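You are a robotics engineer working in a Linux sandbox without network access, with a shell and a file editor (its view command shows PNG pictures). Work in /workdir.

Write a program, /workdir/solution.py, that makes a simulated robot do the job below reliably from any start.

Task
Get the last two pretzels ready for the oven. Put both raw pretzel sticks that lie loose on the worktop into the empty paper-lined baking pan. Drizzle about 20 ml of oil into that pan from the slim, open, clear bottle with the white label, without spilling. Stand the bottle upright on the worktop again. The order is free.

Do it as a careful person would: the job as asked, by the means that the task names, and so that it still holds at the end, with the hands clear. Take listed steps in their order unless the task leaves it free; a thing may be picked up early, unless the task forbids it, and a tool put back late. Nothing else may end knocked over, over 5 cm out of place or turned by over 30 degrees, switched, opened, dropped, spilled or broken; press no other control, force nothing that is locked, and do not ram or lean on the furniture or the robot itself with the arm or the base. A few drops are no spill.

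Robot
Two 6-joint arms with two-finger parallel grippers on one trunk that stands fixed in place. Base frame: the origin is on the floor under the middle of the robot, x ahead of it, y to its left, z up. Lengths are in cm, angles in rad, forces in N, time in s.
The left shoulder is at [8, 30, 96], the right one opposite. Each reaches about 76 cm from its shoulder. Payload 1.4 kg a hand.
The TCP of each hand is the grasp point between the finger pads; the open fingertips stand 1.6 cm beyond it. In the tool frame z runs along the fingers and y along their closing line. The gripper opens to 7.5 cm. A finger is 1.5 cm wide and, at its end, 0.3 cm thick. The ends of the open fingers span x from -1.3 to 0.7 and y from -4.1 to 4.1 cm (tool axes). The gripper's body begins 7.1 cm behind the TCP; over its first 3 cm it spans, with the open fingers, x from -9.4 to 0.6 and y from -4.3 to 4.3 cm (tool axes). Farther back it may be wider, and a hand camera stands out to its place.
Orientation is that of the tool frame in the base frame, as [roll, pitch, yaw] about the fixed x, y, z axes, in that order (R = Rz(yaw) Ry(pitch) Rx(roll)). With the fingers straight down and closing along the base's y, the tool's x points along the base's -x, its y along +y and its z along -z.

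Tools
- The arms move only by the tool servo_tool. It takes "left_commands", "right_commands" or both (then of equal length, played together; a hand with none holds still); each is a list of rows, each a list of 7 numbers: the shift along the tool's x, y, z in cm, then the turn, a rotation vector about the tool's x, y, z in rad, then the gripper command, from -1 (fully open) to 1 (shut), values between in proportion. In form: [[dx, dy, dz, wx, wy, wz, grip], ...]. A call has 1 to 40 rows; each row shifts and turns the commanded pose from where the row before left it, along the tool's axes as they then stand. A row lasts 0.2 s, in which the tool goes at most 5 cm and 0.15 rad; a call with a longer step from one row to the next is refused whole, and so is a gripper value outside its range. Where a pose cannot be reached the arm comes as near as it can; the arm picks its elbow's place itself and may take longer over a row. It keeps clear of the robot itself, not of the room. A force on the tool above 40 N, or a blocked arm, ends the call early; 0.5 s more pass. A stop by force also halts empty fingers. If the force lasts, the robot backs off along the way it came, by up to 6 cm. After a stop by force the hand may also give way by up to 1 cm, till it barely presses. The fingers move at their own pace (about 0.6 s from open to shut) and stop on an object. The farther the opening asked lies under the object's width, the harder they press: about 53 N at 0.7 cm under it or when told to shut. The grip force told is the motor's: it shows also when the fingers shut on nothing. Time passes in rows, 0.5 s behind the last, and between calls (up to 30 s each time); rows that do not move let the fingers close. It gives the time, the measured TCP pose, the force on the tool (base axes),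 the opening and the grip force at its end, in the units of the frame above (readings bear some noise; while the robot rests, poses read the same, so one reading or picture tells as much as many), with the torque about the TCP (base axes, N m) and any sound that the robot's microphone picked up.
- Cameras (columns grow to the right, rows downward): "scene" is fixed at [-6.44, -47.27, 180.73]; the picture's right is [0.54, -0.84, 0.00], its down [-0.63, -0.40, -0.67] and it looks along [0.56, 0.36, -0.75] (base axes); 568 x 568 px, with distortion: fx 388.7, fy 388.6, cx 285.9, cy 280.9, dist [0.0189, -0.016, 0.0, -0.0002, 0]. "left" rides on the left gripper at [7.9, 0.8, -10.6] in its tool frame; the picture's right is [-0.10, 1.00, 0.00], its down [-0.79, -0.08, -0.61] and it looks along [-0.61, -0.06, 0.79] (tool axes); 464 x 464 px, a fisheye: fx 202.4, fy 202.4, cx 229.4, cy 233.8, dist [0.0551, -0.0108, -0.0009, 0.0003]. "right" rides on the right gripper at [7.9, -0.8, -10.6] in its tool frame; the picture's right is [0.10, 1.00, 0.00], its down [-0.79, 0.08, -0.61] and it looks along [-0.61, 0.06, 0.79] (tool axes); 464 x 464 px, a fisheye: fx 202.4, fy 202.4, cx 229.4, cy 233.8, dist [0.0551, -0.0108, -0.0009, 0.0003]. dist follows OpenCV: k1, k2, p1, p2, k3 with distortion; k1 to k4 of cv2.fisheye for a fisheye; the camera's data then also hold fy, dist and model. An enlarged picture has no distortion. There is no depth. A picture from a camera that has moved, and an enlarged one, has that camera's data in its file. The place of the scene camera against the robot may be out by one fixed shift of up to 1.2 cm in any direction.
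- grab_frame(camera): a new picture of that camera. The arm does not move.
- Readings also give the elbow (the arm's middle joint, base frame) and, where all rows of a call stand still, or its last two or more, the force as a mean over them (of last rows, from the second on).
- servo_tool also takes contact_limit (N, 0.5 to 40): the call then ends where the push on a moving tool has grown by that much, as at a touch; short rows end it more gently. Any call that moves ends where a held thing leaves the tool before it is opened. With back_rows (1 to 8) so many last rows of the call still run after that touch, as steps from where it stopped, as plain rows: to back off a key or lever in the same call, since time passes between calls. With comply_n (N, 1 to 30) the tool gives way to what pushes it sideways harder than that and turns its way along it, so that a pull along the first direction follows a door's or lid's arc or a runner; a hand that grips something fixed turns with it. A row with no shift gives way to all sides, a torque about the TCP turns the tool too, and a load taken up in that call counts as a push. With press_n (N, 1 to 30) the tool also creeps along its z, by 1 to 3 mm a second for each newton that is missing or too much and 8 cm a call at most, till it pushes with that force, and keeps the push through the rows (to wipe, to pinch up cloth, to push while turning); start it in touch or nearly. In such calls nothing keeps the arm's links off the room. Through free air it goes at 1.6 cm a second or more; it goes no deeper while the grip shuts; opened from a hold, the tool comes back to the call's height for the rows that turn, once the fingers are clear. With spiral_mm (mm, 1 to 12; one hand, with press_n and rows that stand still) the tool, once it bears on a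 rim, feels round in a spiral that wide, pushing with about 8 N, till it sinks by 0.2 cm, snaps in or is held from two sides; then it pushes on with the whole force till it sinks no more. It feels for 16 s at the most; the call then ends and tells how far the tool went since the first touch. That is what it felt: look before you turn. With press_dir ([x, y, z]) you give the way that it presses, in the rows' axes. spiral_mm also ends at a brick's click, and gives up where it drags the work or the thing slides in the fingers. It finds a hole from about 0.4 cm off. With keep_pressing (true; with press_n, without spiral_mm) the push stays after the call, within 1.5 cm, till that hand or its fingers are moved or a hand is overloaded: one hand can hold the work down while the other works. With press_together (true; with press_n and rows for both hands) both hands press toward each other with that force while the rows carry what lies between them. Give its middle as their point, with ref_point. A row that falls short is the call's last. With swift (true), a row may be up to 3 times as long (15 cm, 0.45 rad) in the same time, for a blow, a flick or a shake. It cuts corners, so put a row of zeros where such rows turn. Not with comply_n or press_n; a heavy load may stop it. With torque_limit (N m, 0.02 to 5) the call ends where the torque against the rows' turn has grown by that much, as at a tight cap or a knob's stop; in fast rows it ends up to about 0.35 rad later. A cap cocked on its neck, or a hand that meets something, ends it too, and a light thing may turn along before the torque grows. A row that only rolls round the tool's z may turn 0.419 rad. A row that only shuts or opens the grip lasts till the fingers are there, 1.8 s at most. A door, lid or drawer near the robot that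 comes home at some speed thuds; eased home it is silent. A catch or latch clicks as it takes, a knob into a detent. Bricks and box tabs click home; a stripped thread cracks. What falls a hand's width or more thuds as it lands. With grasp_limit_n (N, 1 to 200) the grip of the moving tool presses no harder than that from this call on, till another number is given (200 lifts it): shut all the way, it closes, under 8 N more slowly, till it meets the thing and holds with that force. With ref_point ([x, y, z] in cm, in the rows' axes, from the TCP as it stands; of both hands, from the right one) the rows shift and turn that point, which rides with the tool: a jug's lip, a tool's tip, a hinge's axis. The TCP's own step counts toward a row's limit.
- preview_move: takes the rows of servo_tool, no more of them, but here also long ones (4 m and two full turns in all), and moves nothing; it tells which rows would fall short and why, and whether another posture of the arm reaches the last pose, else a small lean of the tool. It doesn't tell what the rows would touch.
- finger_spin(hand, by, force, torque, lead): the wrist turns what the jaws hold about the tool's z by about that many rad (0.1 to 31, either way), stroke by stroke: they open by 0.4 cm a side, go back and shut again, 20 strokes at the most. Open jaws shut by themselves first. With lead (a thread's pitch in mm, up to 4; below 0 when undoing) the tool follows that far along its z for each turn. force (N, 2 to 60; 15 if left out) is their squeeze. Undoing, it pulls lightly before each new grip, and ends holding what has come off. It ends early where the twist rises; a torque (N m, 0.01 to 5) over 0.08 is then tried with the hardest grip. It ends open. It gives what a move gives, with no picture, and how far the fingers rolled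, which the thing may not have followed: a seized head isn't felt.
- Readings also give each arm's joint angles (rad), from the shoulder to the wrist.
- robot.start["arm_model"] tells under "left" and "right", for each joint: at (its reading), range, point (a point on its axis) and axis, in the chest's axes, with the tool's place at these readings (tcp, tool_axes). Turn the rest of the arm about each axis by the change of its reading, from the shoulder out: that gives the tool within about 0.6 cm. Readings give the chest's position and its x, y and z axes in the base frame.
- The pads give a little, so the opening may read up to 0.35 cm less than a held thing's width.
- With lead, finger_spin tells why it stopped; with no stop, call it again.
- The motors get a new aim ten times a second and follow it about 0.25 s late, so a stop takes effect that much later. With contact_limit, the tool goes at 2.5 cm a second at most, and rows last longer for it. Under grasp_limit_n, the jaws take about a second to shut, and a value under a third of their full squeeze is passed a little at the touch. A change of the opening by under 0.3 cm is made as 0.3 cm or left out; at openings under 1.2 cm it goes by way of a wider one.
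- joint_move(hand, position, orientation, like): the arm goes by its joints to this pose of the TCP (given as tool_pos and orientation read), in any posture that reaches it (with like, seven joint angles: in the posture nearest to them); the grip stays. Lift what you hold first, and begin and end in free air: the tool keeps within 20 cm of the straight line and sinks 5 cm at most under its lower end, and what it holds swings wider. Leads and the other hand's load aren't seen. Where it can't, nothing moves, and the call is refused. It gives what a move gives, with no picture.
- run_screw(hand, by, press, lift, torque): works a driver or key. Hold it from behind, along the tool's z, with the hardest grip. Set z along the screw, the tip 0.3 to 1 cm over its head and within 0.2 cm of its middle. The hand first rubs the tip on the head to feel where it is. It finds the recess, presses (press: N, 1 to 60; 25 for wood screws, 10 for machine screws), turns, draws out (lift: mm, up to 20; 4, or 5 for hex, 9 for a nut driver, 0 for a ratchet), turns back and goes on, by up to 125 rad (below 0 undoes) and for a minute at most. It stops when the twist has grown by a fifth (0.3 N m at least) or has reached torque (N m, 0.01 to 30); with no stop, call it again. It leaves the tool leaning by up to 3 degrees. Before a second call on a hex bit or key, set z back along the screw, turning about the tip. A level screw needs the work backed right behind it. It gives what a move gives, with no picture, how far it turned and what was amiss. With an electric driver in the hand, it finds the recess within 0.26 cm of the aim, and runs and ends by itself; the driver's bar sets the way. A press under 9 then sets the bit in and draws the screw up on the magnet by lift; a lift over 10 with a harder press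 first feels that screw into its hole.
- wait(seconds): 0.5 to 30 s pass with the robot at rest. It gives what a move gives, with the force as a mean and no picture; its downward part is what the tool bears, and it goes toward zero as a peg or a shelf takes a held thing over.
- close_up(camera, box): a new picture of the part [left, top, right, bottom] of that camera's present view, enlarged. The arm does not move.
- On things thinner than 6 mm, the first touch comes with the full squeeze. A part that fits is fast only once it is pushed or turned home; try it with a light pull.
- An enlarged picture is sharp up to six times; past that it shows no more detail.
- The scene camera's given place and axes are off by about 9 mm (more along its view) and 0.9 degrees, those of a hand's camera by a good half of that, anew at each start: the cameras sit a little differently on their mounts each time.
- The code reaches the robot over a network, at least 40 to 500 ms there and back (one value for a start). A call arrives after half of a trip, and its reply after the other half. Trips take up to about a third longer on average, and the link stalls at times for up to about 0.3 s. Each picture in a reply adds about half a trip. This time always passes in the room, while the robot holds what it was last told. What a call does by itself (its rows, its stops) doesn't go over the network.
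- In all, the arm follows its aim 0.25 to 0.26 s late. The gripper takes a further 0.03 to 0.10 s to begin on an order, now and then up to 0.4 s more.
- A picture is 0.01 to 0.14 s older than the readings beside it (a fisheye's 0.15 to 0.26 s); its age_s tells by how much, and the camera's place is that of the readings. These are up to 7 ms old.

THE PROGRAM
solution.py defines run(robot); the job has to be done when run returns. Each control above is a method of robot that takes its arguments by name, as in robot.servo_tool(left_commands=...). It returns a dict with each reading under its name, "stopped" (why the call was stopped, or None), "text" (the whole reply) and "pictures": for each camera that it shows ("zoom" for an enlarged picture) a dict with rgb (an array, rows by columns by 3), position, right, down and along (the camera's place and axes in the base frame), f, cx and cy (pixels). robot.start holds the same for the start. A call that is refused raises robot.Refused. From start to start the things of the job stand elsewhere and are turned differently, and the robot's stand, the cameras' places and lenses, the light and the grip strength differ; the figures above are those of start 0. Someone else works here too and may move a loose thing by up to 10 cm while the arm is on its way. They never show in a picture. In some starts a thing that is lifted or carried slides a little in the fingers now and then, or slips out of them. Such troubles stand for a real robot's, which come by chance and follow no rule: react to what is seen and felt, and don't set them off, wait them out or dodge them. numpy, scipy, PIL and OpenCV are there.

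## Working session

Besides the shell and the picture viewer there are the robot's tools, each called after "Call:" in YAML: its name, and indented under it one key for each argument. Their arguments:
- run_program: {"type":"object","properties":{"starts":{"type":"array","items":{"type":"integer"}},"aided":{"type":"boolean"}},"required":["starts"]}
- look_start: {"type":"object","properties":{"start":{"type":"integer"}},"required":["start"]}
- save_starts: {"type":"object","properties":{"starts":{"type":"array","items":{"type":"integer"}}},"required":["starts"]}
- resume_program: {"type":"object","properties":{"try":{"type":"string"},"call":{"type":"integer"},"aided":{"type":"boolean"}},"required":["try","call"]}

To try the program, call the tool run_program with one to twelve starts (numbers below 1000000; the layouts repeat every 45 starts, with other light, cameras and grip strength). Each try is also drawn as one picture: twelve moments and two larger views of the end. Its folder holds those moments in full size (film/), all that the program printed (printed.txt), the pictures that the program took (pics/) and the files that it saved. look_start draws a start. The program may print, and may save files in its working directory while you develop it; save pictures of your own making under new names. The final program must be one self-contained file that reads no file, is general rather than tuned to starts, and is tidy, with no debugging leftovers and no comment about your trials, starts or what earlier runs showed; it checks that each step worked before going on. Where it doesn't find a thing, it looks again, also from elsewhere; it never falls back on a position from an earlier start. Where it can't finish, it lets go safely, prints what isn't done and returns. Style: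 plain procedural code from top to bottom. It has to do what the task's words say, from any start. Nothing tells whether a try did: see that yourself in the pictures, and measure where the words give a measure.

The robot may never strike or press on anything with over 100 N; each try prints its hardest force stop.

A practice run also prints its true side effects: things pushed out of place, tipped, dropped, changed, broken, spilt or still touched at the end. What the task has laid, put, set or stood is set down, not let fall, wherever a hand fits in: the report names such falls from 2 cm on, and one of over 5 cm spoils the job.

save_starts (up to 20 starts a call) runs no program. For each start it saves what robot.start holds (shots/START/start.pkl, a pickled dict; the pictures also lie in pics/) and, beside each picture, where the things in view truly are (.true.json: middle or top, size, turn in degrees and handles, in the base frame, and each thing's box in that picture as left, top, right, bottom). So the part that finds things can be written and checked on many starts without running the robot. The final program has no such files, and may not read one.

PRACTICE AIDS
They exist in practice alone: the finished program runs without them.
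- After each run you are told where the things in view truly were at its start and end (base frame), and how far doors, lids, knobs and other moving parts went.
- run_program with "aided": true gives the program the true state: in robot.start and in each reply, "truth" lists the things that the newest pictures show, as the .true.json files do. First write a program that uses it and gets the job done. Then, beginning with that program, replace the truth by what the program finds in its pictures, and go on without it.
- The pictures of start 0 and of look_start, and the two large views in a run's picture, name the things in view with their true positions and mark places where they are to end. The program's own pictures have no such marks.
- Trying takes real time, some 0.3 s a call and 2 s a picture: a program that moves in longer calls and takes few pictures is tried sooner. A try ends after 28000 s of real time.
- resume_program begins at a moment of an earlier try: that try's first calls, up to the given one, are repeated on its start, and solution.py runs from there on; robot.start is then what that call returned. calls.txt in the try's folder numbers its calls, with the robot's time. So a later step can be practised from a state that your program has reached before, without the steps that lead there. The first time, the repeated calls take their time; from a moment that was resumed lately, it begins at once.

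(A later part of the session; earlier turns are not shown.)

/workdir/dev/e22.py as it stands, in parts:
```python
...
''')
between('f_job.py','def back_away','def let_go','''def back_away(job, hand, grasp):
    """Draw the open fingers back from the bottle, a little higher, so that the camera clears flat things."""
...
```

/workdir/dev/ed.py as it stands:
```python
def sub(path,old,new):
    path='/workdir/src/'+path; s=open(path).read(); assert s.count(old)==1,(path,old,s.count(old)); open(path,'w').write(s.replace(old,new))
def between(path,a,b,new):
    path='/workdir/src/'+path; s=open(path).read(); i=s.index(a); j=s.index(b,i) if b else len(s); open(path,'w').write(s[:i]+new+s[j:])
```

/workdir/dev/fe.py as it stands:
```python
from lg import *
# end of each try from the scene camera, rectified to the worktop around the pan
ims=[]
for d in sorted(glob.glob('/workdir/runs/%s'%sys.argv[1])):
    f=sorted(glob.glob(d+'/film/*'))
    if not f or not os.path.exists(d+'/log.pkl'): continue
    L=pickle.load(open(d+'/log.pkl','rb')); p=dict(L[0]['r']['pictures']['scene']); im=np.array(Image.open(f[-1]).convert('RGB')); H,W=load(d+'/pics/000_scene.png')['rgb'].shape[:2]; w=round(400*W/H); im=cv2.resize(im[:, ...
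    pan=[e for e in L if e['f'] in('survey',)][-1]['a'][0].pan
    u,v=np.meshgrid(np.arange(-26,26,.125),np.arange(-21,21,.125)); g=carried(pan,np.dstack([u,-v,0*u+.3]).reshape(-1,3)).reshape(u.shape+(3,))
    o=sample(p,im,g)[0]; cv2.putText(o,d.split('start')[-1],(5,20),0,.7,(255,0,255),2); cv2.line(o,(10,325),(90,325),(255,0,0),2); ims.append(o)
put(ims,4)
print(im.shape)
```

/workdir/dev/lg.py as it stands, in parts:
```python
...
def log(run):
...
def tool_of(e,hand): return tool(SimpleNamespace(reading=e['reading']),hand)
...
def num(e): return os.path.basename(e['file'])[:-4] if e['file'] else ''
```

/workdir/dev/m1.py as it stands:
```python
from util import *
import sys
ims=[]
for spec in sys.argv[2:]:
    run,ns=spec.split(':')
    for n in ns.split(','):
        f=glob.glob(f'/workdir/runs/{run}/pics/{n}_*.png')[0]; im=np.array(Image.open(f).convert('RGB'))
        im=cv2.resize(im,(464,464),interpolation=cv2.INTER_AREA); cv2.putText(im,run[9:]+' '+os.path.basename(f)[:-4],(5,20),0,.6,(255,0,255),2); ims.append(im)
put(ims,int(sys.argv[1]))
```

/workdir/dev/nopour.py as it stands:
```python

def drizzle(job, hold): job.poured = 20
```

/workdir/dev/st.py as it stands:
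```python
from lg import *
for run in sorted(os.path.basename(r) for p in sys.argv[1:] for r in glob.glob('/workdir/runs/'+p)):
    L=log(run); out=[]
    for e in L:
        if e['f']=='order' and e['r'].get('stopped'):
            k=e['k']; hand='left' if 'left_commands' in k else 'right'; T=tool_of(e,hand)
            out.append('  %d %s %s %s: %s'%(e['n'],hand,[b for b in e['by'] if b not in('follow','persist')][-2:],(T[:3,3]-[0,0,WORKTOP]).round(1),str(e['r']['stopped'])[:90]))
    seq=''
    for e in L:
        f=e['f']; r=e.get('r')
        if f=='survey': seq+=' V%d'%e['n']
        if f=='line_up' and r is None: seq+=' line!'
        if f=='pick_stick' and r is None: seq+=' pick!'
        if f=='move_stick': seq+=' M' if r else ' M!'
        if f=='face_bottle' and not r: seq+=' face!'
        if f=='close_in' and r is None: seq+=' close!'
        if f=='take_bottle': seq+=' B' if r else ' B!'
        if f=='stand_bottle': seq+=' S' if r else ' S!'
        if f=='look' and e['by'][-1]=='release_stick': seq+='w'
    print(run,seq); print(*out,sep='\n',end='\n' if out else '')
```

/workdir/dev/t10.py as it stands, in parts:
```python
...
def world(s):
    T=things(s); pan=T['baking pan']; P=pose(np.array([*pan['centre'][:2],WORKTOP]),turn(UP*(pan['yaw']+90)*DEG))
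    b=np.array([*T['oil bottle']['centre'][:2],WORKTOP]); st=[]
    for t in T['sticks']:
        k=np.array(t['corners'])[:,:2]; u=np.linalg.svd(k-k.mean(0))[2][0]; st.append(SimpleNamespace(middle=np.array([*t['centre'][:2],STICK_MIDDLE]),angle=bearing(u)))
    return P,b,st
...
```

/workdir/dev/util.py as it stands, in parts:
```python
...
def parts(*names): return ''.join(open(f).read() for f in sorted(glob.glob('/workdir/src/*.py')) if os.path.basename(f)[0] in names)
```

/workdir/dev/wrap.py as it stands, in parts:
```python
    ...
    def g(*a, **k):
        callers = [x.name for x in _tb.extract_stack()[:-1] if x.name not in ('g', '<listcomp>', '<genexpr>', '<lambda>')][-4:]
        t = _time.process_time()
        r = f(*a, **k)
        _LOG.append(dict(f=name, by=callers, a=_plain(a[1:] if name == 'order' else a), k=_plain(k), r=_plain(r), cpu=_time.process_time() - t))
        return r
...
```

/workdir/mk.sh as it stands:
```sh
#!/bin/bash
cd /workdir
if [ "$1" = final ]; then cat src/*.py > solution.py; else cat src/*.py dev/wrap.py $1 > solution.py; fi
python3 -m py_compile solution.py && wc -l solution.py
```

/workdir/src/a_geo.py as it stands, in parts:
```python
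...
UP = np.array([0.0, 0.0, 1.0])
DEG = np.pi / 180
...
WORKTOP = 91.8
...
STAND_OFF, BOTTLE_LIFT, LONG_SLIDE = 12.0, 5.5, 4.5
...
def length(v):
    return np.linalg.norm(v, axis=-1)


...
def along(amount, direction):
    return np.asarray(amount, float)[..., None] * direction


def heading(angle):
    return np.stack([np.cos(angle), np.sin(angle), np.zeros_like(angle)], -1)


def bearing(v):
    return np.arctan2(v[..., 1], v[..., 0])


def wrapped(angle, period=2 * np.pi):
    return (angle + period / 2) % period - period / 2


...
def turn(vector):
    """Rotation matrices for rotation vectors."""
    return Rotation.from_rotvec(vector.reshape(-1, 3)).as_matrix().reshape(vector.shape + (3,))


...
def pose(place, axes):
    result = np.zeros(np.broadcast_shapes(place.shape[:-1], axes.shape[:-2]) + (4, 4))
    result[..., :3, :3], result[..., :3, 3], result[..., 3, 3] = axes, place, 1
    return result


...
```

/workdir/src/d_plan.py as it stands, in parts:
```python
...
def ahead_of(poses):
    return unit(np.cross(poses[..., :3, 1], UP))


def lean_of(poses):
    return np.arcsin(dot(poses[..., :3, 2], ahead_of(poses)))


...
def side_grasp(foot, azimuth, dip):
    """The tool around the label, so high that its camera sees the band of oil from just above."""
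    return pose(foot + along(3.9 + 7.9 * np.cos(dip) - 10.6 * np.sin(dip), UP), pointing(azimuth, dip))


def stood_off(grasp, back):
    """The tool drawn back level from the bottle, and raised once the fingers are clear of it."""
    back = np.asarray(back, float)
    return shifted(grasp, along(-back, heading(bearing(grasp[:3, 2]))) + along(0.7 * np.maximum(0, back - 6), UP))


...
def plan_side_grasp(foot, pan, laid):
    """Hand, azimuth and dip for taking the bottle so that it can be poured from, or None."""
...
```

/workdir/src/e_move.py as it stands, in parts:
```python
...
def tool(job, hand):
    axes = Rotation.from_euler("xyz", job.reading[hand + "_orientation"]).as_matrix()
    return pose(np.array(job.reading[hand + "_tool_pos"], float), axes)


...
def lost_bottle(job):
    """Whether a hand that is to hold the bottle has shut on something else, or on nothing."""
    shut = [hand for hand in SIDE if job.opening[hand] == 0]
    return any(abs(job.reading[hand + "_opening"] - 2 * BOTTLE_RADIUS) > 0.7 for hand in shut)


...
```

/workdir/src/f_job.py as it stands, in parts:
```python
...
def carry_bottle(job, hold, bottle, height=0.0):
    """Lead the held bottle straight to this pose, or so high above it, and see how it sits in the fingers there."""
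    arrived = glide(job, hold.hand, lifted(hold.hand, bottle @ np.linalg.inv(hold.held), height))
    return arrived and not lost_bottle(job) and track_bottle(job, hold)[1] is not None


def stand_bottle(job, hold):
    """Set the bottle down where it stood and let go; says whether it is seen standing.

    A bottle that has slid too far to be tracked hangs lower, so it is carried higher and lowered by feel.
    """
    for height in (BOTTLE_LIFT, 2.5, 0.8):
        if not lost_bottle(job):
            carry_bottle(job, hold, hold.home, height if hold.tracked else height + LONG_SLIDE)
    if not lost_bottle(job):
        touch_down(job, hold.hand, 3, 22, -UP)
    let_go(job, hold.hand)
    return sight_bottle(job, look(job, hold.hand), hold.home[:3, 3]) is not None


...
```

```bash
cd /workdir/dev; python3 - <<'E'
from ed import *
sub('f_job.py','''    for height in (BOTTLE_LIFT, 2.5, 0.8):
        if not lost_bottle(job):
            carry_bottle(job, hold, hold.home, height if hold.tracked else height + LONG_SLIDE)
''','''    for height in (BOTTLE_LIFT, 2.5, 0.8):
        if not hold.tracked:
            away = length((tool(job, hold.hand) @ hold.held - hold.home)[:2, 3]) > 5
            height = BOTTLE_LIFT + away * LONG_SLIDE
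        if not lost_bottle(job):
            carry_bottle(job, hold, hold.home, height)
''')
E
cat > w8.py <<'E'
from lg import *
L=log(sys.argv[1]); lo,hi=int(sys.argv[2]),int(sys.argv[3])
for e in L:
    if not lo<=e['n']<=hi: continue
    f,r,a=e['f'],e['r'],e['a']
    if f=='sight_bottle': print(e['n'],' sight',e['by'][-1],a[1]['camera'],num(e),r and r[0]-[0,0,WORKTOP],'near',a[2][:2])
    if f=='face_bottle': print(e['n'],' face',a[0].bottle)
    if f=='plan_side_grasp': print(e['n'],'plan',a[0][:2],r and (r[0],round(r[1]/DEG),round(r[2]/DEG)))
    if f=='close_in': print(e['n'],'close',r is not None, a[0].bottle)
E
python3 w8.py 032_start199 70 125 | cut -c1-160
```

```text
76  sight face_bottle left 094_left [71.4  2.3 -3.7] near [72.9  1.7]
76  face [73.   1.6 91.8]
76 plan [73.   1.6] ('right', 25, 5)
82  sight close_in right 099_right None near [73.   1.6]
82 close False [73.   1.6 91.8]
89  sight face_bottle left 109_left [71.1  2.3 -3.7] near [73.   1.6]
89  face [72.8  1.6 91.8]
89 plan [72.8  1.6] ('right', 25, 5)
95  sight close_in right 114_right None near [72.8  1.6]
95 close False [72.8  1.6 91.8]
102  sight face_bottle left 124_left [71.3  2.3 -3.8] near [72.8  1.6]
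102  face [73.   1.6 91.8]
102 plan [73.   1.6] ('right', 25, 5)
106  sight close_in right 129_right [72.9 -0.6 -1.4] near [73.   1.6]
110  sight close_in right 133_right [73.2 -0.4 -1.2] near [72.9 -0.6]
114  sight close_in right 137_right [73.3 -0.4 -1. ] near [73.2 -0.4]
116 close True [73.3  0.1 91.8]
```

```bash
cd /workdir/dev; python3 m1.py 4 032_start199:099,100,101,102,114,115,129,130 2>&1 | tail -1; python3 - <<'E' | cut -c1-200
from lg import *
L=log('032_start199')
for e in L:
    if 76<e['n']<=106 and e['f'] in('find_bottles','fit_bottle') and e['by'][-1]!='find_bottles' and 'close_in' in e['by']:
        r=e['r']
        print(e['n'],e['f'],num(e),[(x[0]-[0,0,WORKTOP],round(x[2],2)) for x in (r if e['f']=='find_bottles' else [r])], tool_of(e,'right')[:3,3])
E
```

```text
IndexError: list index out of range
79 find_bottles 099_right [(array([72.8, -0.6, -1.3]), 0.75), (array([72.8, -0.6, -1.3]), 0.75), (array([83.8, 13.5, -1.7]), 0.4)] [ 62.   -3.6 107.6]
80 fit_bottle 100_zoom [(array([73. , -0.4, -1.3]), 0.39)] [ 62.   -3.6 107.6]
81 fit_bottle 101_zoom [(array([72.9, -0.5, -1.3]), 0.39)] [ 62.   -3.6 107.6]
82 fit_bottle 103_zoom [(array([83. , 13.1, -1.8]), 0.35)] [ 62.   -3.6 107.6]
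92 find_bottles 114_right [(array([73.2, -0.9, -1.5]), 0.74), (array([73.2, -0.8, -1.5]), 0.74), (array([83.4, 12.6, -1.6]), 0.43)] [ 61.5  -3.8 107.8]
93 fit_bottle 115_zoom [(array([73.2, -0.7, -1.3]), 0.36)] [ 61.5  -3.8 107.8]
94 fit_bottle 116_zoom [(array([73.1, -0.8, -1.3]), 0.38)] [ 61.5  -3.8 107.8]
95 fit_bottle 117_zoom [(array([83.4, 12.5, -1.5]), 0.4)] [ 61.5  -3.8 107.8]
105 find_bottles 129_right [(array([72.7, -0.7, -1.4]), 0.78), (array([72.8, -0.7, -1.4]), 0.78), (array([84.1, 13.8, -1.8]), 0.4)] [ 61.8  -3.9 107.3]
106 fit_bottle 130_zoom [(array([72.9, -0.6, -1.4]), 0.61)] [ 61.8  -3.9 107.3]
```

View /tmp/m.png

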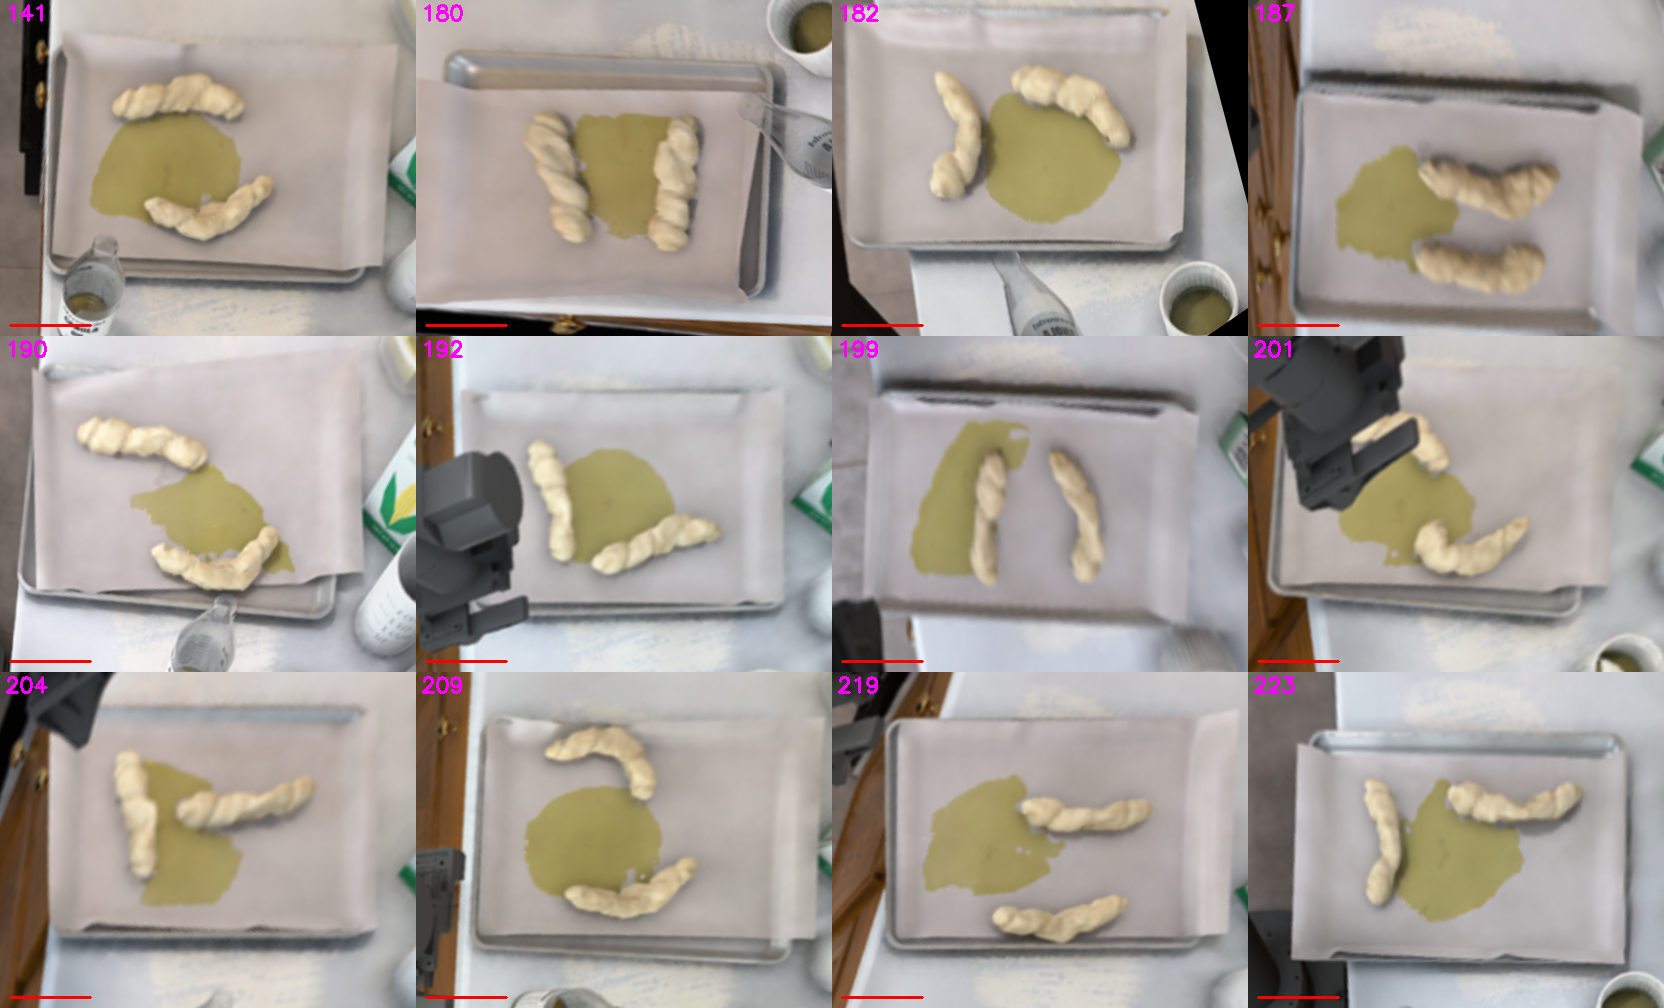

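```bash
cd /workdir/dev; python3 m1.py 4 032_start199:099,100,115,130 2>&1 | tail -1
```

```text
(no output)
```

View /tmp/m.png

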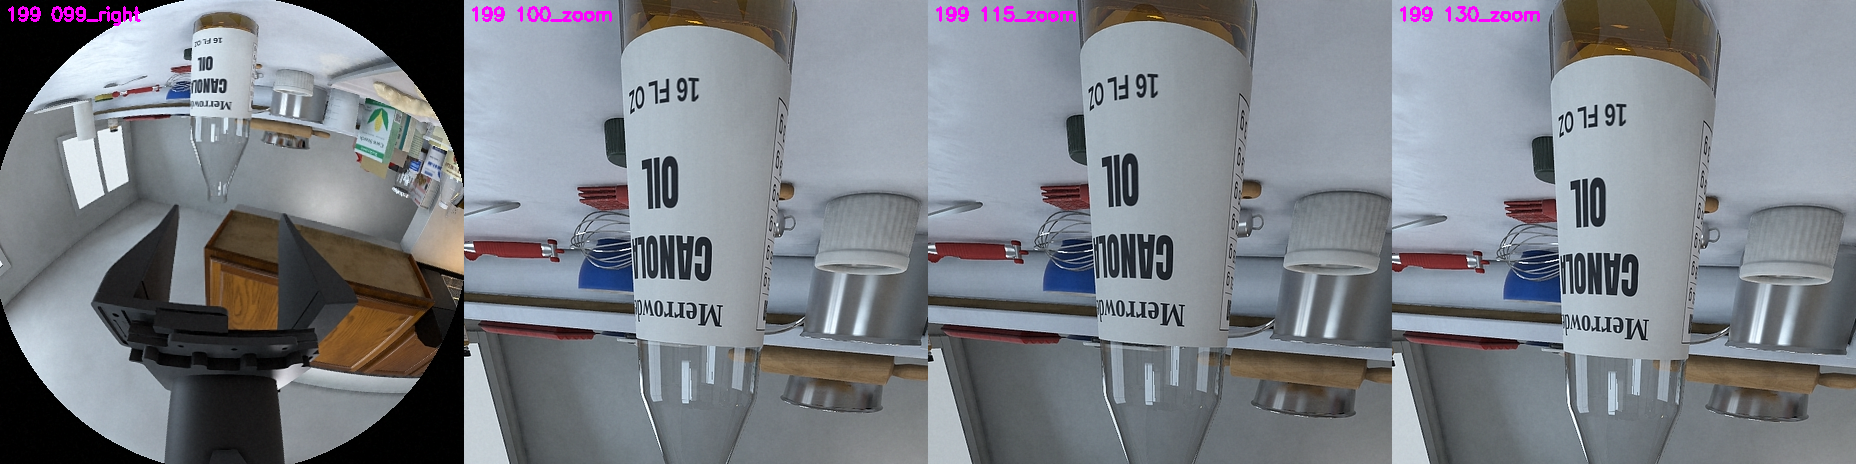

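```bash
cd /workdir/dev; python3 - <<'E' | cut -c1-200
from lg import *
F=[];T=[]
for run in sorted(os.path.basename(r) for p in ('032*','031*','030*','022*') for r in glob.glob('/workdir/runs/'+p)):
    L=log(run); B=[t for x in L for t in x['truth'] if t['name']=='oil bottle'][0]['centre']
    for e in L:
        if e['f']=='find_bottles':
            eye=e['a'][0]['position']
            for foot,ax,m in e['r']:
                off=abs(wrapped(bearing(foot-eye)-bearing(np.array(B)-eye)))/DEG
                (F if off>14 or length((foot-B)[:2])>18 else T).append((round(m,2),run,num(e),e['by'][-1],round(off)))
print(len(F),sorted(F)[::-1][:8]); print(len(T),np.percentile([t[0] for t in T],[5,25,50,75])*100)
print(sorted(f for f in F if f[3]=='sight_bottle')[::-1][:6])
E
```

```text
432 [(0.68, '030_start104', '005_left', 'locate_bottle', 1), (0.66, '022_start93', '005_left', 'locate_bottle', 3), (0.61, '032_start180', '221_right', 'sight_bottle', 15), (0.61, '031_start174', '005
1252 [39. 55. 64. 71.]
[(0.61, '032_start180', '221_right', 'sight_bottle', 15), (0.59, '032_start192', '097_right', 'sight_bottle', 12), (0.58, '032_start219', '094_right', 'sight_bottle', 11), (0.57, '032_start190', '093_
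```

```bash
cd /workdir/dev; python3 - <<'E'
from ed import *
between('d_plan.py','def stood_off','def lifted','''def stood_off(grasp, back):
    """The tool drawn back level; once clear of the bottle it rises, and dips enough to keep the foot in view."""
    back, fingers = np.asarray(back, float), grasp[:3, 2]
    clear = np.maximum(0, back - 6) / (STAND_OFF - 6)
    nod = turn(along(clear * max(0, 15 * DEG + np.arcsin(fingers[2])), grasp[:3, 1]))
    return pose(grasp[:3, 3] - along(back, heading(bearing(fingers))) + along(4.2 * clear, UP), nod @ grasp[:3, :3])


''')
E
cat > w9.py <<'E'
import sys; sys.path.insert(0,'/workdir/dev')
from t10 import *
exec(parts('e','f'))
o=[]
for s in range(45):
    P,b,st=world(s); g=plan_side_grasp(b,P,[])
    G=side_grasp(b,*g[1:]); S=stood_off(G,12.); 
    o.append('%d:%s%.0f/%.0f'%(s,g[0][0],g[2]/DEG,-np.arcsin(S[2,2])/DEG))
print(' '.join(o))
E
python3 w9.py; cd ..; ./mk.sh dev/nopour.py
```

```text
0:r20/20 1:r20/20 2:r20/20 3:r20/20 4:r20/20 5:r20/20 6:r20/20 7:r20/20 8:r20/20 9:r20/20 10:r20/20 11:r20/20 12:r20/20 13:r20/20 14:r20/20 15:r20/20 16:r20/20 17:r20/20 18:r20/20 19:r5/15 20:r20/20 21:r20/20 22:r20/20 23:r20/20 24:r20/20 25:r20/20 26:r20/20 27:r20/20 28:r20/20 29:r20/20 30:r20/20 31:r20/20 32:r20/20 33:r20/20 34:r20/20 35:r20/20 36:r20/20 37:r20/20 38:r20/20 39:r20/20 40:r20/20 41:r20/20 42:r20/20 43:r20/20 44:r20/20
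1645 solution.py
```

Call:
run_program:
  starts: [199,154,244,201,162,231,254]
  aided: true

```text
start 199: the program ran to its end; ended at 197 s after 110 calls; force stops 0; side effects: none; picture: runs/033_start199/film.png
truly, at the start (base frame, cm): pretzel stick middle [30.6, 46.0, 92.8]; baking pan middle [58.8, 29.7, 92.7], turned -56.0 degrees; pretzel stick middle [38.9, 51.2, 92.9]; oil bottle middle [72.1, 0.4, 102.1], turned -33.0 degrees; worktop top [104.7, 7.1, 91.8], turned -45.0 degrees; gap cover strip middle [31.7, 67.4, 91.2], turned -45.0 degrees; utensil drawer middle [47.2, 48.1, 77.0], slid to 0.0 (shut 0.0, open 40.0); parchment sheet middle [59.0, 30.5, 92.7], its own corners [[34.7, 30.2, 93.9], [49.9, 8.2, 94.0], [83.1, 30.5, 94.0], [68.4, 52.8, 94.5]], 100% lying open
truly, at the end (base frame, cm): pretzel stick middle [51.2, 23.0, 93.3]; baking pan middle [58.8, 29.7, 92.7], turned -56.0 degrees; pretzel stick middle [60.1, 27.2, 93.4]; oil bottle middle [73.2, 0.9, 102.1], turned -34.0 degrees; worktop top [104.7, 7.1, 91.8], turned -45.0 degrees; parchment sheet middle [58.9, 28.6, 92.8], its own corners [[35.5, 28.6, 94.7], [50.1, 6.1, 94.7], [83.2, 29.3, 93.6], [67.6, 51.1, 93.8]], 98% lying open
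truly, parts that move: utensil drawer slides from 0 (shut) to 400 (open) mm: 0 at the start, 0 to 0 on the way, 0 at the end; hood light switch turns from -10 (shut) to 10 (open) degrees: 10 at the start, 10 to 10 on the way, 10 at the end; baking soda box flap turns from 0 (shut) to 170 (open) degrees: 84 at the start, 84 to 84 on the way, 84 at the end; right front burner knob turns from 0 (shut) to 290 (open) degrees: 0 at the start, 0 to 0 on the way, 0 at the end; corn starch box flap turns from 0 (shut) to 170 (open) degrees: 100 at the start, 100 to 100 on the way, 100 at the end; cutlery drawer slides from 0 (shut) to 400 (open) mm: 0 at the start, 0 to 0 on the way, 0 at the end
Sticks laid in the pan: 2. Oil poured: 20.0 ml.
real 481 s

start 154: the program ran to its end; ended at 278 s after 144 calls; force stops 0; side effects: none; picture: runs/033_start154/film.png
truly, at the start (base frame, cm): pretzel stick middle [30.6, 46.0, 92.8]; baking pan middle [58.8, 29.7, 92.7], turned -56.0 degrees; pretzel stick middle [38.9, 51.2, 92.9]; oil bottle middle [72.1, 0.4, 102.1], turned -33.0 degrees; worktop top [104.7, 7.1, 91.8], turned -45.0 degrees; gap cover strip middle [31.7, 67.4, 91.2], turned -45.0 degrees; utensil drawer middle [47.2, 48.1, 77.0], slid to 0.0 (shut 0.0, open 40.0); parchment sheet middle [59.0, 30.5, 92.7], its own corners [[34.7, 30.2, 93.9], [49.9, 8.2, 94.0], [83.1, 30.5, 94.0], [68.4, 52.8, 94.5]], 100% lying open
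truly, at the end (base frame, cm): pretzel stick middle [50.5, 22.4, 93.3]; baking pan middle [58.8, 29.7, 92.7], turned -56.0 degrees; pretzel stick middle [58.2, 27.9, 93.4]; oil bottle middle [73.2, -0.2, 102.1], turned -34.0 degrees; worktop top [104.7, 7.1, 91.8], turned -45.0 degrees; parchment sheet middle [59.0, 29.9, 92.7], its own corners [[35.3, 29.3, 94.6], [50.7, 7.4, 93.8], [83.1, 30.8, 94.0], [67.5, 52.6, 94.2]], 99% lying open
truly, parts that move: utensil drawer slides from 0 (shut) to 400 (open) mm: 0 at the start, 0 to 0 on the way, 0 at the end; right front burner knob turns from 0 (shut) to 290 (open) degrees: 0 at the start, 0 to 0 on the way, 0 at the end; corn starch box flap turns from 0 (shut) to 170 (open) degrees: 100 at the start, 100 to 100 on the way, 100 at the end; baking soda box flap turns from 0 (shut) to 170 (open) degrees: 84 at the start, 84 to 84 on the way, 84 at the end; cutlery drawer slides from 0 (shut) to 400 (open) mm: 0 at the start, 0 to 0 on the way, 0 at the end
Sticks laid in the pan: 2. Oil poured: 20.0 ml.
real 640 s

start 244: the program ran to its end; ended at 194 s after 116 calls; force stops 0; side effects: none; picture: runs/033_start244/film.png
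truly, at the start (base frame, cm): pretzel stick middle [30.6, 46.0, 92.8]; baking pan middle [58.8, 29.7, 92.7], turned -56.0 degrees; pretzel stick middle [38.9, 51.2, 92.9]; oil bottle middle [72.1, 0.4, 102.1], turned -33.0 degrees; worktop top [104.7, 7.1, 91.8], turned -45.0 degrees; gap cover strip middle [31.7, 67.4, 91.2], turned -45.0 degrees; utensil drawer middle [47.2, 48.1, 77.0], slid to 0.0 (shut 0.0, open 40.0); parchment sheet middle [59.0, 30.5, 92.7], its own corners [[34.7, 30.2, 93.9], [49.9, 8.2, 94.0], [83.1, 30.5, 94.0], [68.4, 52.8, 94.5]], 100% lying open
truly, at the end (base frame, cm): pretzel stick middle [49.9, 23.9, 93.3]; baking pan middle [58.8, 29.7, 92.7], turned -56.0 degrees; pretzel stick middle [59.9, 30.3, 93.4]; oil bottle middle [72.7, 0.6, 102.1], turned -40.0 degrees; worktop top [104.7, 7.1, 91.8], turned -45.0 degrees; parchment sheet middle [58.9, 28.6, 92.8], its own corners [[35.3, 29.5, 94.6], [49.0, 6.5, 94.1], [83.2, 28.2, 93.7], [68.5, 50.6, 94.2]], 99% lying open
truly, parts that move: utensil drawer slides from 0 (shut) to 400 (open) mm: 0 at the start, 0 to 0 on the way, 0 at the end; corn starch box flap turns from 0 (shut) to 170 (open) degrees: 100 at the start, 100 to 100 on the way, 100 at the end; cutlery drawer slides from 0 (shut) to 400 (open) mm: 0 at the start, 0 to 0 on the way, 0 at the end; right front burner knob turns from 0 (shut) to 290 (open) degrees: 0 at the start, 0 to 0 on the way, 0 at the end; right rear burner knob turns from 0 (shut) to 290 (open) degrees: 0 at the start, 0 to 0 on the way, 0 at the end; baking soda box flap turns from 0 (shut) to 170 (open) degrees: 84 at the start, 84 to 84 on the way, 84 at the end
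Sticks laid in the pan: 2. Oil poured: 20.0 ml.
real 473 s

start 201: the program ran to its end; ended at 203 s after 112 calls; force stops 0; side effects: none; picture: runs/033_start201/film.png
truly, at the start (base frame, cm): pretzel stick middle [44.2, 10.9, 92.8]; baking pan middle [51.4, -18.8, 92.7], turned -102.0 degrees; pretzel stick middle [53.7, 8.7, 92.9]; oil bottle middle [50.6, -50.0, 102.1], turned 76.0 degrees; worktop top [69.0, -69.0, 91.8], turned -90.0 degrees; parchment sheet middle [52.1, -18.4, 92.7], its own corners [[35.0, -1.1, 94.0], [29.7, -27.3, 93.9], [69.0, -35.6, 94.0], [74.6, -9.5, 94.6]], 100% lying open; cutlery drawer middle [57.5, -47.2, 77.0], slid to 0.0 (shut 0.0, open 40.0); oil bottle cap middle [52.0, -60.0, 92.5], turned -90.0 degrees; ramekin middle [71.0, -45.0, 94.1], turned -90.0 degrees; gap cover strip middle [60.1, 25.2, 91.2], turned -90.0 degrees; pastry brush middle [65.0, -62.0, 92.4], turned -86.0 degrees
truly, at the end (base frame, cm): pretzel stick middle [57.5, -16.7, 93.3]; baking pan middle [51.4, -18.8, 92.7], turned -102.0 degrees; pretzel stick middle [45.7, -16.6, 93.4]; oil bottle middle [51.9, -50.6, 102.1], turned 75.0 degrees; worktop top [69.0, -69.0, 91.8], turned -90.0 degrees; parchment sheet middle [50.7, -17.8, 92.7], its own corners [[34.0, -0.6, 94.5], [28.2, -26.7, 94.5], [67.6, -35.0, 93.9], [73.1, -8.8, 94.3]], 98% lying open; gap cover strip middle [60.1, 25.2, 91.2], turned -90.0 degrees; hood light switch middle [53.6, 44.1, 151.4], turned to 10.0 degrees (shut -10.0, open 10.0)
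truly, parts that move: cutlery drawer slides from 0 (shut) to 400 (open) mm: 0 at the start, 0 to 0 on the way, 0 at the end; hood light switch turns from -10 (shut) to 10 (open) degrees: 10 at the start, 10 to 10 on the way, 10 at the end; utensil drawer slides from 0 (shut) to 400 (open) mm: 0 at the start, 0 to 0 on the way, 0 at the end; corn starch box flap turns from 0 (shut) to 170 (open) degrees: 100 at the start, 100 to 100 on the way, 100 at the end; baking soda box flap turns from 0 (shut) to 170 (open) degrees: 84 at the start, 84 to 84 on the way, 84 at the end
Sticks laid in the pan: 2. Oil poured: 20.0 ml.
real 475 s

start 162: the program ran to its end; ended at 180 s after 111 calls; force stops 0; side effects: none; picture: runs/033_start162/film.png
truly, at the start (base frame, cm): pretzel stick middle [49.2, 5.9, 92.8]; baking pan middle [61.0, -23.0, 92.7], turned -90.0 degrees; pretzel stick middle [58.7, 3.7, 92.9]; oil bottle middle [65.3, -48.2, 102.1], turned 6.0 degrees; worktop top [74.0, -74.0, 91.8], turned -90.0 degrees; parchment sheet middle [61.6, -22.4, 92.7], its own corners [[41.3, -9.1, 94.0], [41.5, -35.8, 93.9], [81.7, -35.9, 94.0], [81.7, -9.1, 94.6]], 99% lying open; gap cover strip middle [65.1, 20.2, 91.2], turned -90.0 degrees; cutlery drawer middle [62.5, -52.2, 77.0], slid to 0.0 (shut 0.0, open 40.0); utensil drawer middle [62.4, -4.4, 77.0], slid to 0.0 (shut 0.0, open 40.0); oil bottle cap middle [57.0, -65.0, 92.5], turned -90.0 degrees; oven door middle [39.9, 59.6, 57.2], turned to -0.0 degrees (shut 0.0, open 88.0)
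truly, at the end (base frame, cm): pretzel stick middle [58.3, -30.0, 93.5]; baking pan middle [61.0, -23.0, 92.7], turned -90.0 degrees; pretzel stick middle [59.2, -20.3, 93.7]; oil bottle middle [66.5, -48.5, 102.1], turned 7.0 degrees; worktop top [74.0, -74.0, 91.8], turned -90.0 degrees; parchment sheet middle [62.5, -21.7, 92.8], its own corners [[42.2, -8.5, 94.4], [42.3, -35.2, 93.0], [82.3, -35.0, 94.6], [82.7, -8.2, 94.7]], 99% lying open
truly, parts that move: cutlery drawer slides from 0 (shut) to 400 (open) mm: 0 at the start, 0 to 0 on the way, 0 at the end; utensil drawer slides from 0 (shut) to 400 (open) mm: 0 at the start, 0 to 0 on the way, 0 at the end; oven door turns from 0 (shut) to 88 (open) degrees: -0 at the start, -0 to -0 on the way, -0 at the end; right front burner knob turns from 0 (shut) to 290 (open) degrees: 0 at the start, 0 to 0 on the way, 0 at the end; baking soda box flap turns from 0 (shut) to 170 (open) degrees: 84 at the start, 84 to 84 on the way, 84 at the end; corn starch box flap turns from 0 (shut) to 170 (open) degrees: 100 at the start, 100 to 100 on the way, 100 at the end
Sticks laid in the pan: 2. Oil poured: 20.0 ml.
real 408 s

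start 231: the program ran to its end; ended at 181 s after 112 calls; force stops 0; side effects: none; picture: runs/033_start231/film.png
truly, at the start (base frame, cm): pretzel stick middle [49.2, 15.9, 92.8]; baking pan middle [61.0, -13.0, 92.7], turned -90.0 degrees; pretzel stick middle [58.7, 13.7, 92.9]; oil bottle middle [44.9, -33.0, 102.1], turned -19.0 degrees; worktop top [74.0, -64.0, 91.8], turned -90.0 degrees; parchment sheet middle [61.6, -12.4, 92.7], its own corners [[41.3, 0.9, 94.0], [41.5, -25.8, 93.9], [81.7, -25.9, 94.0], [81.7, 0.9, 94.6]], 99% lying open; gap cover strip middle [65.1, 30.2, 91.2], turned -90.0 degrees; cutlery drawer middle [62.5, -42.2, 77.0], slid to 0.0 (shut 0.0, open 40.0); oil bottle cap middle [57.0, -55.0, 92.5], turned -90.0 degrees; utensil drawer middle [62.4, 5.6, 77.0], slid to 0.0 (shut 0.0, open 40.0)
truly, at the end (base frame, cm): pretzel stick middle [62.3, -20.6, 93.6]; baking pan middle [61.0, -13.0, 92.7], turned -90.0 degrees; pretzel stick middle [56.6, -5.6, 93.4]; oil bottle middle [46.2, -33.1, 102.1], turned -18.0 degrees; worktop top [74.0, -64.0, 91.8], turned -90.0 degrees
truly, parts that move: cutlery drawer slides from 0 (shut) to 400 (open) mm: 0 at the start, 0 to 0 on the way, 0 at the end; utensil drawer slides from 0 (shut) to 400 (open) mm: 0 at the start, 0 to 0 on the way, 0 at the end; baking soda box flap turns from 0 (shut) to 170 (open) degrees: 84 at the start, 84 to 84 on the way, 84 at the end; corn starch box flap turns from 0 (shut) to 170 (open) degrees: 100 at the start, 100 to 100 on the way, 100 at the end
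Sticks laid in the pan: 2. Oil poured: 20.0 ml.
real 451 s

start 254: the program ran to its end; ended at 218 s after 115 calls; force stops 0; side effects: none; picture: runs/033_start254/film.png
truly, at the start (base frame, cm): pretzel stick middle [49.2, 15.9, 92.8]; baking pan middle [61.0, -13.0, 92.7], turned -90.0 degrees; pretzel stick middle [58.7, 13.7, 92.9]; oil bottle middle [49.2, -35.0, 102.1], turned -23.0 degrees; worktop top [74.0, -64.0, 91.8], turned -90.0 degrees; gap cover strip middle [65.1, 30.2, 91.2], turned -90.0 degrees; parchment sheet middle [61.6, -12.4, 92.7], its own corners [[41.3, 0.9, 94.0], [41.5, -25.8, 93.9], [81.7, -25.9, 94.0], [81.7, 0.9, 94.6]], 99% lying open; cutlery drawer middle [62.5, -42.2, 77.0], slid to 0.0 (shut 0.0, open 40.0); oil bottle cap middle [57.0, -55.0, 92.5], turned -90.0 degrees; utensil drawer middle [62.4, 5.6, 77.0], slid to 0.0 (shut 0.0, open 40.0)
truly, at the end (base frame, cm): pretzel stick middle [61.0, -17.0, 93.6]; baking pan middle [61.0, -13.0, 92.7], turned -90.0 degrees; pretzel stick middle [55.1, -2.5, 93.5]; oil bottle middle [50.6, -35.0, 102.1], turned -23.0 degrees; worktop top [74.0, -64.0, 91.8], turned -90.0 degrees
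truly, parts that move: cutlery drawer slides from 0 (shut) to 400 (open) mm: 0 at the start, 0 to 0 on the way, 0 at the end; utensil drawer slides from 0 (shut) to 400 (open) mm: 0 at the start, 0 to 0 on the way, 0 at the end; corn starch box flap turns from 0 (shut) to 170 (open) degrees: 100 at the start, 100 to 100 on the way, 100 at the end; baking soda box flap turns from 0 (shut) to 170 (open) degrees: 84 at the start, 84 to 84 on the way, 84 at the end; right front burner knob turns from 0 (shut) to 290 (open) degrees: 0 at the start, 0 to 0 on the way, 0 at the end
Sticks laid in the pan: 2. Oil poured: 20.0 ml.
real 499 s
```

```bash
cd /workdir/dev; python3 st.py '033*' 2>&1 | cut -c1-200; python3 w8.py 033_start154 60 125 | cut -c1-160; python3 fe.py '033*' | tail -1
```

```text
033_start154  V5w M V35w M V65 V69 close! close! B S
033_start162  V5w M V35w M V67 V71 B S
033_start199  V5w M V35w M V65 V69 B S
033_start201  V5w M V38w M V68 V72 B S
033_start231  V5w M V35w M V65 V69 B S
033_start244  V5w M V37w M V69 V73 B S
033_start254  V5w M V38w M V68 V72 B S
72  sight face_bottle right 089_right [71.3 -0.7 -3.4] near [72.8 -0.5]
72  face [72.8 -0.1 91.8]
72 plan [72.8 -0.1] ('right', 24, 5)
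76  sight close_in right 094_right [72.9 -0.6 -1.3] near [72.8 -0.1]
80  sight close_in right 099_right [73.5 -0.3 -1.1] near [72.9 -0.6]
86  sight close_in right 104_right [73.6 -0.1 -1. ] near [73.5 -0.3]
88 close False [74.2  0.5 91.8]
88 plan [74.2  0.5] ('right', 24, 5)
92  sight close_in right 113_right [72.9 -0.5 -1.3] near [74.2  0.5]
96  sight close_in right 117_right [73.3 -0.  -1.1] near [72.9 -0.5]
102  sight close_in right 122_right [73.5  0.1 -1. ] near [73.3 -0. ]
105 close False [74.2  0.9 91.8]
105 plan [74.2  0.9] ('left', -13, 5)
109  sight close_in left 133_left [71.7  1.  -1.5] near [74.2  0.9]
113  sight close_in left 138_left [72.2  0.9 -1.4] near [71.7  1. ]
117  sight close_in left 142_left [72.3  0.7 -1. ] near [72.2  0.9]
119 close True [72.5  0.9 91.8]
(568, 568, 3)
```

View /tmp/m.png

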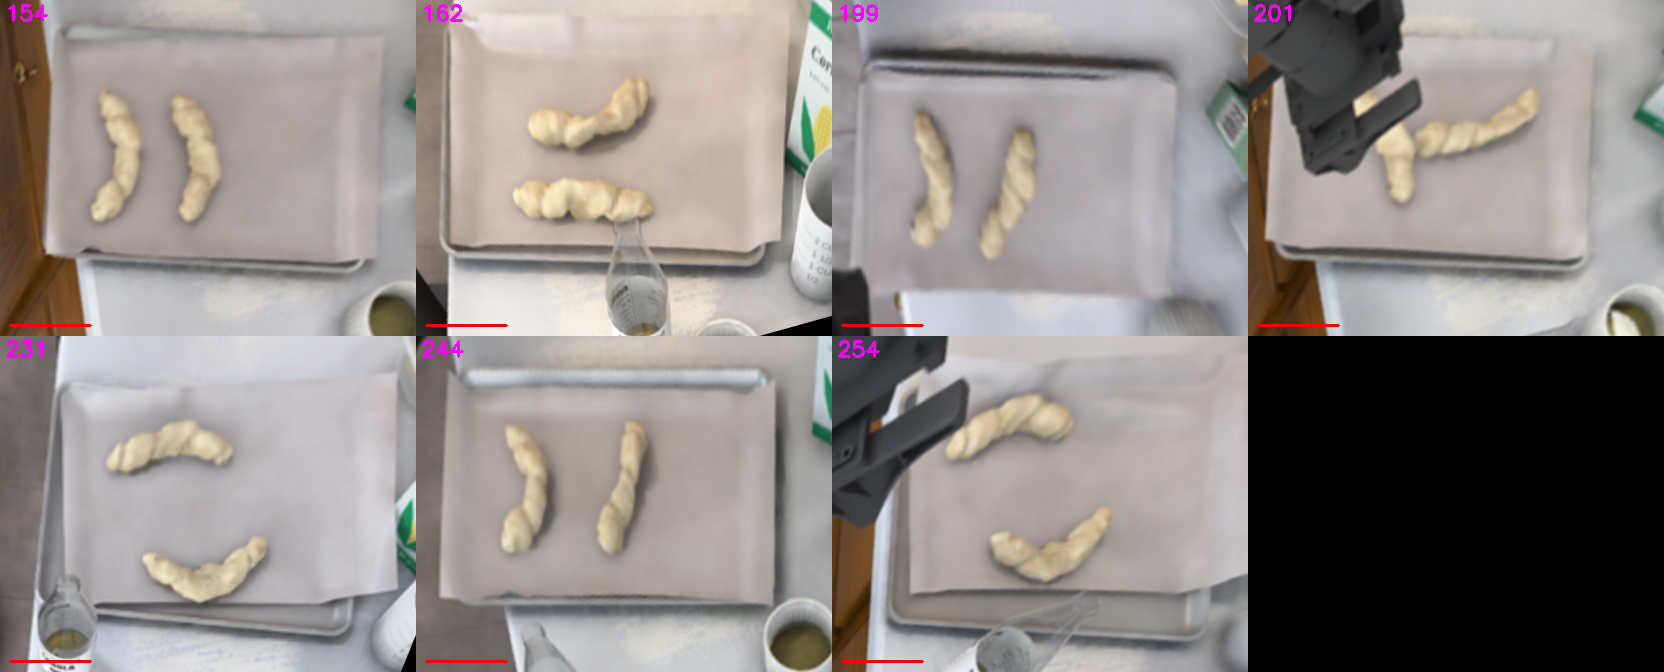

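```bash
cd /workdir/dev; cat > w10.py <<'E'
from lg import *
rows=[]
for run in sorted(os.path.basename(r) for p in sys.argv[1:] for r in glob.glob('/workdir/runs/'+p)):
    L=log(run); P=None; cur=None
    for e in L:
        if e['f']=='order':
            p=[t for t in e['r'].get('truth',[]) if t['name']=='parchment sheet']
            if p: P=np.array(p[0]['centre'])
            by=[b for b in e['by'] if b not in('follow','persist')]; k=e['k']; hand='left' if 'left_commands' in k else 'right'
            if by[-1]=='pick_stick': cur=dict(h=hand,take=tool_of(e,hand))
            if cur and by[-2:]==['put_down','glide'] and 'P0' not in cur: cur['P0']=P
            if cur and by[-1]=='put_down':
                cur['lay']=tool_of(e,hand); cur['P1']=P; cur['o']=e['r'][hand+'_opening']
            if cur and by[-2:]==['release_stick','look'] and 'lay' in cur and cur['P0'] is not None:
                T,D=cur['take'],cur['lay']; d=P-cur['P0']; ah=ahead_of(D); la=np.cross(UP,ah)
                S=min([t for t in e['r'].get('truth',[]) if t['name']=='pretzel stick'] or [None],key=lambda t:length(D[:3,3]-t['centre']) if t else 0)
                off=(np.array(S['centre'])-D[:3,3]) if S else np.zeros(3)
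                rows.append((run[:3]+':'+run[9:],cur['h'][0],np.arcsin(T[2,1])/DEG,np.arcsin(D[2,1])/DEG,lean_of(T)/DEG,lean_of(D)/DEG,d@ah,d@la,off@ah,off@la,wrapped(bearing(ah)-bearing(ahead_of(T)))/DEG,cur['o'])); cur=None
rows.sort(key=lambda r:r[3]-r[2])
for r in rows[::1 if len(rows)<50 else 2]: print('%-8s %s cant %3.0f>%3.0f lean %3.0f>%3.0f paper a%4.1f l%4.1f stick a%4.1f l%4.1f yaw%4.0f o%.1f'%r)
A=np.array([r[2:] for r in rows]); X=np.column_stack([np.ones(len(A)),A[:,0],A[:,1]])
for j,n in((5,'paper lat'),(7,'stick lat'),(4,'paper ahead')):
    c=np.linalg.lstsq(X,A[:,j],rcond=None)[0]; print(n,c.round(3).tolist(),'sd %.2f -> %.2f'%(A[:,j].std(),(A[:,j]-X@c).std()))
E
python3 w10.py '030*' '031*' '032*' '033*' | cut -c1-140
```

```text
033:231  l cant  17>-32 lean  36> 34 paper a 1.4 l-0.2 stick a-0.5 l-0.1 yaw  90 o1.4
033:254  l cant  16>-21 lean  42> 41 paper a 0.0 l-0.1 stick a-1.0 l 2.1 yaw  79 o1.4
031:164  l cant  12>-22 lean  42> 39 paper a 0.0 l 0.8 stick a-2.4 l 2.5 yaw  79 o0.9
032:201  l cant   3>-16 lean  36> 37 paper a 0.0 l-0.1 stick a-0.5 l 1.2 yaw  62 o1.3
033:199  l cant  -0>-17 lean  -6> -7 paper a-1.6 l 0.7 stick a-1.5 l-0.4 yaw -26 o1.8
030:87   r cant  10>  5 lean  -0>  2 paper a-0.1 l-0.2 stick a-0.7 l 0.2 yaw  -3 o1.5
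032:182  l cant   2>  2 lean  36> 40 paper a 0.5 l-0.3 stick a-0.4 l 1.0 yaw  54 o1.6
030:98   r cant   3>  4 lean   0>  1 paper a 0.6 l-1.0 stick a-0.0 l-0.6 yaw -16 o1.7
030:77   r cant  -6> -2 lean  36> 36 paper a 1.1 l 0.1 stick a 0.0 l-1.3 yaw -91 o1.3
030:67   l cant  -0>  5 lean  36> 41 paper a 0.8 l-0.1 stick a-1.0 l 2.4 yaw  48 o1.4
032:201  r cant  -3>  4 lean  48> 41 paper a 2.0 l 1.1 stick a-1.9 l-2.2 yaw-100 o1.2
033:244  l cant   0>  7 lean   6>  7 paper a 0.8 l-0.8 stick a-0.1 l-0.1 yaw -19 o1.7
031:142  r cant -11> -4 lean  42> 40 paper a-1.2 l 1.1 stick a-1.5 l-0.1 yaw-104 o1.2
030:89   l cant   2> 10 lean  36> 41 paper a 1.8 l-1.4 stick a-2.4 l 1.7 yaw  44 o1.4
031:165  r cant -12> -4 lean  42> 40 paper a-1.2 l 0.4 stick a-2.0 l-0.2 yaw -88 o1.4
030:91   l cant   0>  9 lean  12> 11 paper a 2.2 l-1.6 stick a-2.9 l 1.2 yaw  -6 o1.4
031:135  r cant -15> -5 lean  37> 34 paper a-0.3 l 0.1 stick a-1.9 l 0.3 yaw-101 o1.2
031:108  r cant -12> -2 lean  42> 40 paper a-1.8 l 0.4 stick a-2.6 l 0.0 yaw -89 o1.3
032:204  l cant   5> 16 lean  43> 43 paper a 0.0 l 0.0 stick a-1.3 l 1.0 yaw  22 o1.3
033:199  l cant   0> 11 lean  12> 10 paper a 0.2 l-0.1 stick a-0.4 l 0.5 yaw -21 o1.6
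033:154  l cant  -0> 11 lean  12> 11 paper a 0.3 l-0.3 stick a-0.2 l 0.2 yaw -20 o1.7
032:180  r cant -14> -3 lean  37> 35 paper a-2.6 l 0.6 stick a-1.9 l 0.3 yaw-101 o1.3
030:89   l cant   0> 12 lean   6>  9 paper a 0.2 l-0.3 stick a-3.3 l 0.6 yaw -11 o1.4
031:97   r cant  -9>  4 lean  43> 40 paper a-1.4 l 1.4 stick a-1.9 l 0.2 yaw-103 o1.3
033:201  l cant   3> 18 lean  42> 42 paper a 0.5 l 0.2 stick a-0.3 l 2.2 yaw  17 o1.4
033:162  r cant -15> -0 lean  37> 36 paper a 0.0 l 0.0 stick a-0.5 l 0.3 yaw -99 o1.2
030:87   r cant -18> -3 lean  36> 40 paper a 0.0 l 0.0 stick a-1.8 l-0.2 yaw -85 o1.0
030:77   r cant -18> -3 lean  36> 36 paper a 0.4 l 0.0 stick a 0.2 l 0.2 yaw -68 o1.3
032:187  r cant -15>  4 lean  42> 41 paper a 0.7 l 0.3 stick a-0.7 l 0.6 yaw-102 o1.3
030:97   r cant -24> -5 lean  48> 41 paper a 0.1 l 0.1 stick a-4.0 l 1.7 yaw -78 o0.8
032:219  r cant -31> -9 lean  36> 34 paper a 0.0 l 0.0 stick a-0.6 l-0.2 yaw -71 o0.9
030:104  r cant -24> -2 lean  48> 42 paper a 0.3 l 0.1 stick a-1.3 l-0.2 yaw -82 o1.3
031:142  r cant -28> -4 lean  47> 41 paper a-0.0 l-0.1 stick a-0.9 l-0.2 yaw -79 o1.3
030:120  r cant -26> -2 lean  48> 40 paper a-2.7 l-0.0 stick a-3.6 l-0.1 yaw -75 o1.1
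032:209  r cant -27> -3 lean  36> 36 paper a 1.1 l 1.0 stick a-0.6 l-1.6 yaw -84 o1.4
032:141  r cant -27> -3 lean  36> 36 paper a 0.9 l 0.6 stick a 0.4 l-1.6 yaw -87 o1.4
032:187  r cant -28> -3 lean  48> 40 paper a 0.5 l-0.1 stick a-1.4 l-0.1 yaw -94 o1.3
031:141  l cant   0> 26 lean  36> 41 paper a 1.0 l 0.6 stick a-1.4 l 4.0 yaw   9 o1.4
031:162  r cant -31> -3 lean  36> 36 paper a 1.2 l 0.8 stick a-0.5 l-0.5 yaw -75 o1.0
031:164  r cant -33> -4 lean  36> 42 paper a 1.6 l 2.6 stick a-0.1 l-0.4 yaw -85 o1.2
031:174  r cant -36> -6 lean  36> 35 paper a 0.3 l 1.2 stick a-0.5 l-1.6 yaw -73 o0.9
031:108  r cant -30> -0 lean  42> 40 paper a 0.0 l 0.0 stick a-1.8 l 0.2 yaw -90 o1.1
031:135  r cant -33>  1 lean  36> 36 paper a 0.1 l 0.3 stick a-2.0 l-0.2 yaw -89 o1.2
paper lat [0.001, -0.021, -0.009] sd 0.73 -> 0.66
stick lat [1.007, 0.043, 0.03] sd 2.14 -> 2.03
paper ahead [0.052, -0.004, 0.016] sd 1.16 -> 1.14
```

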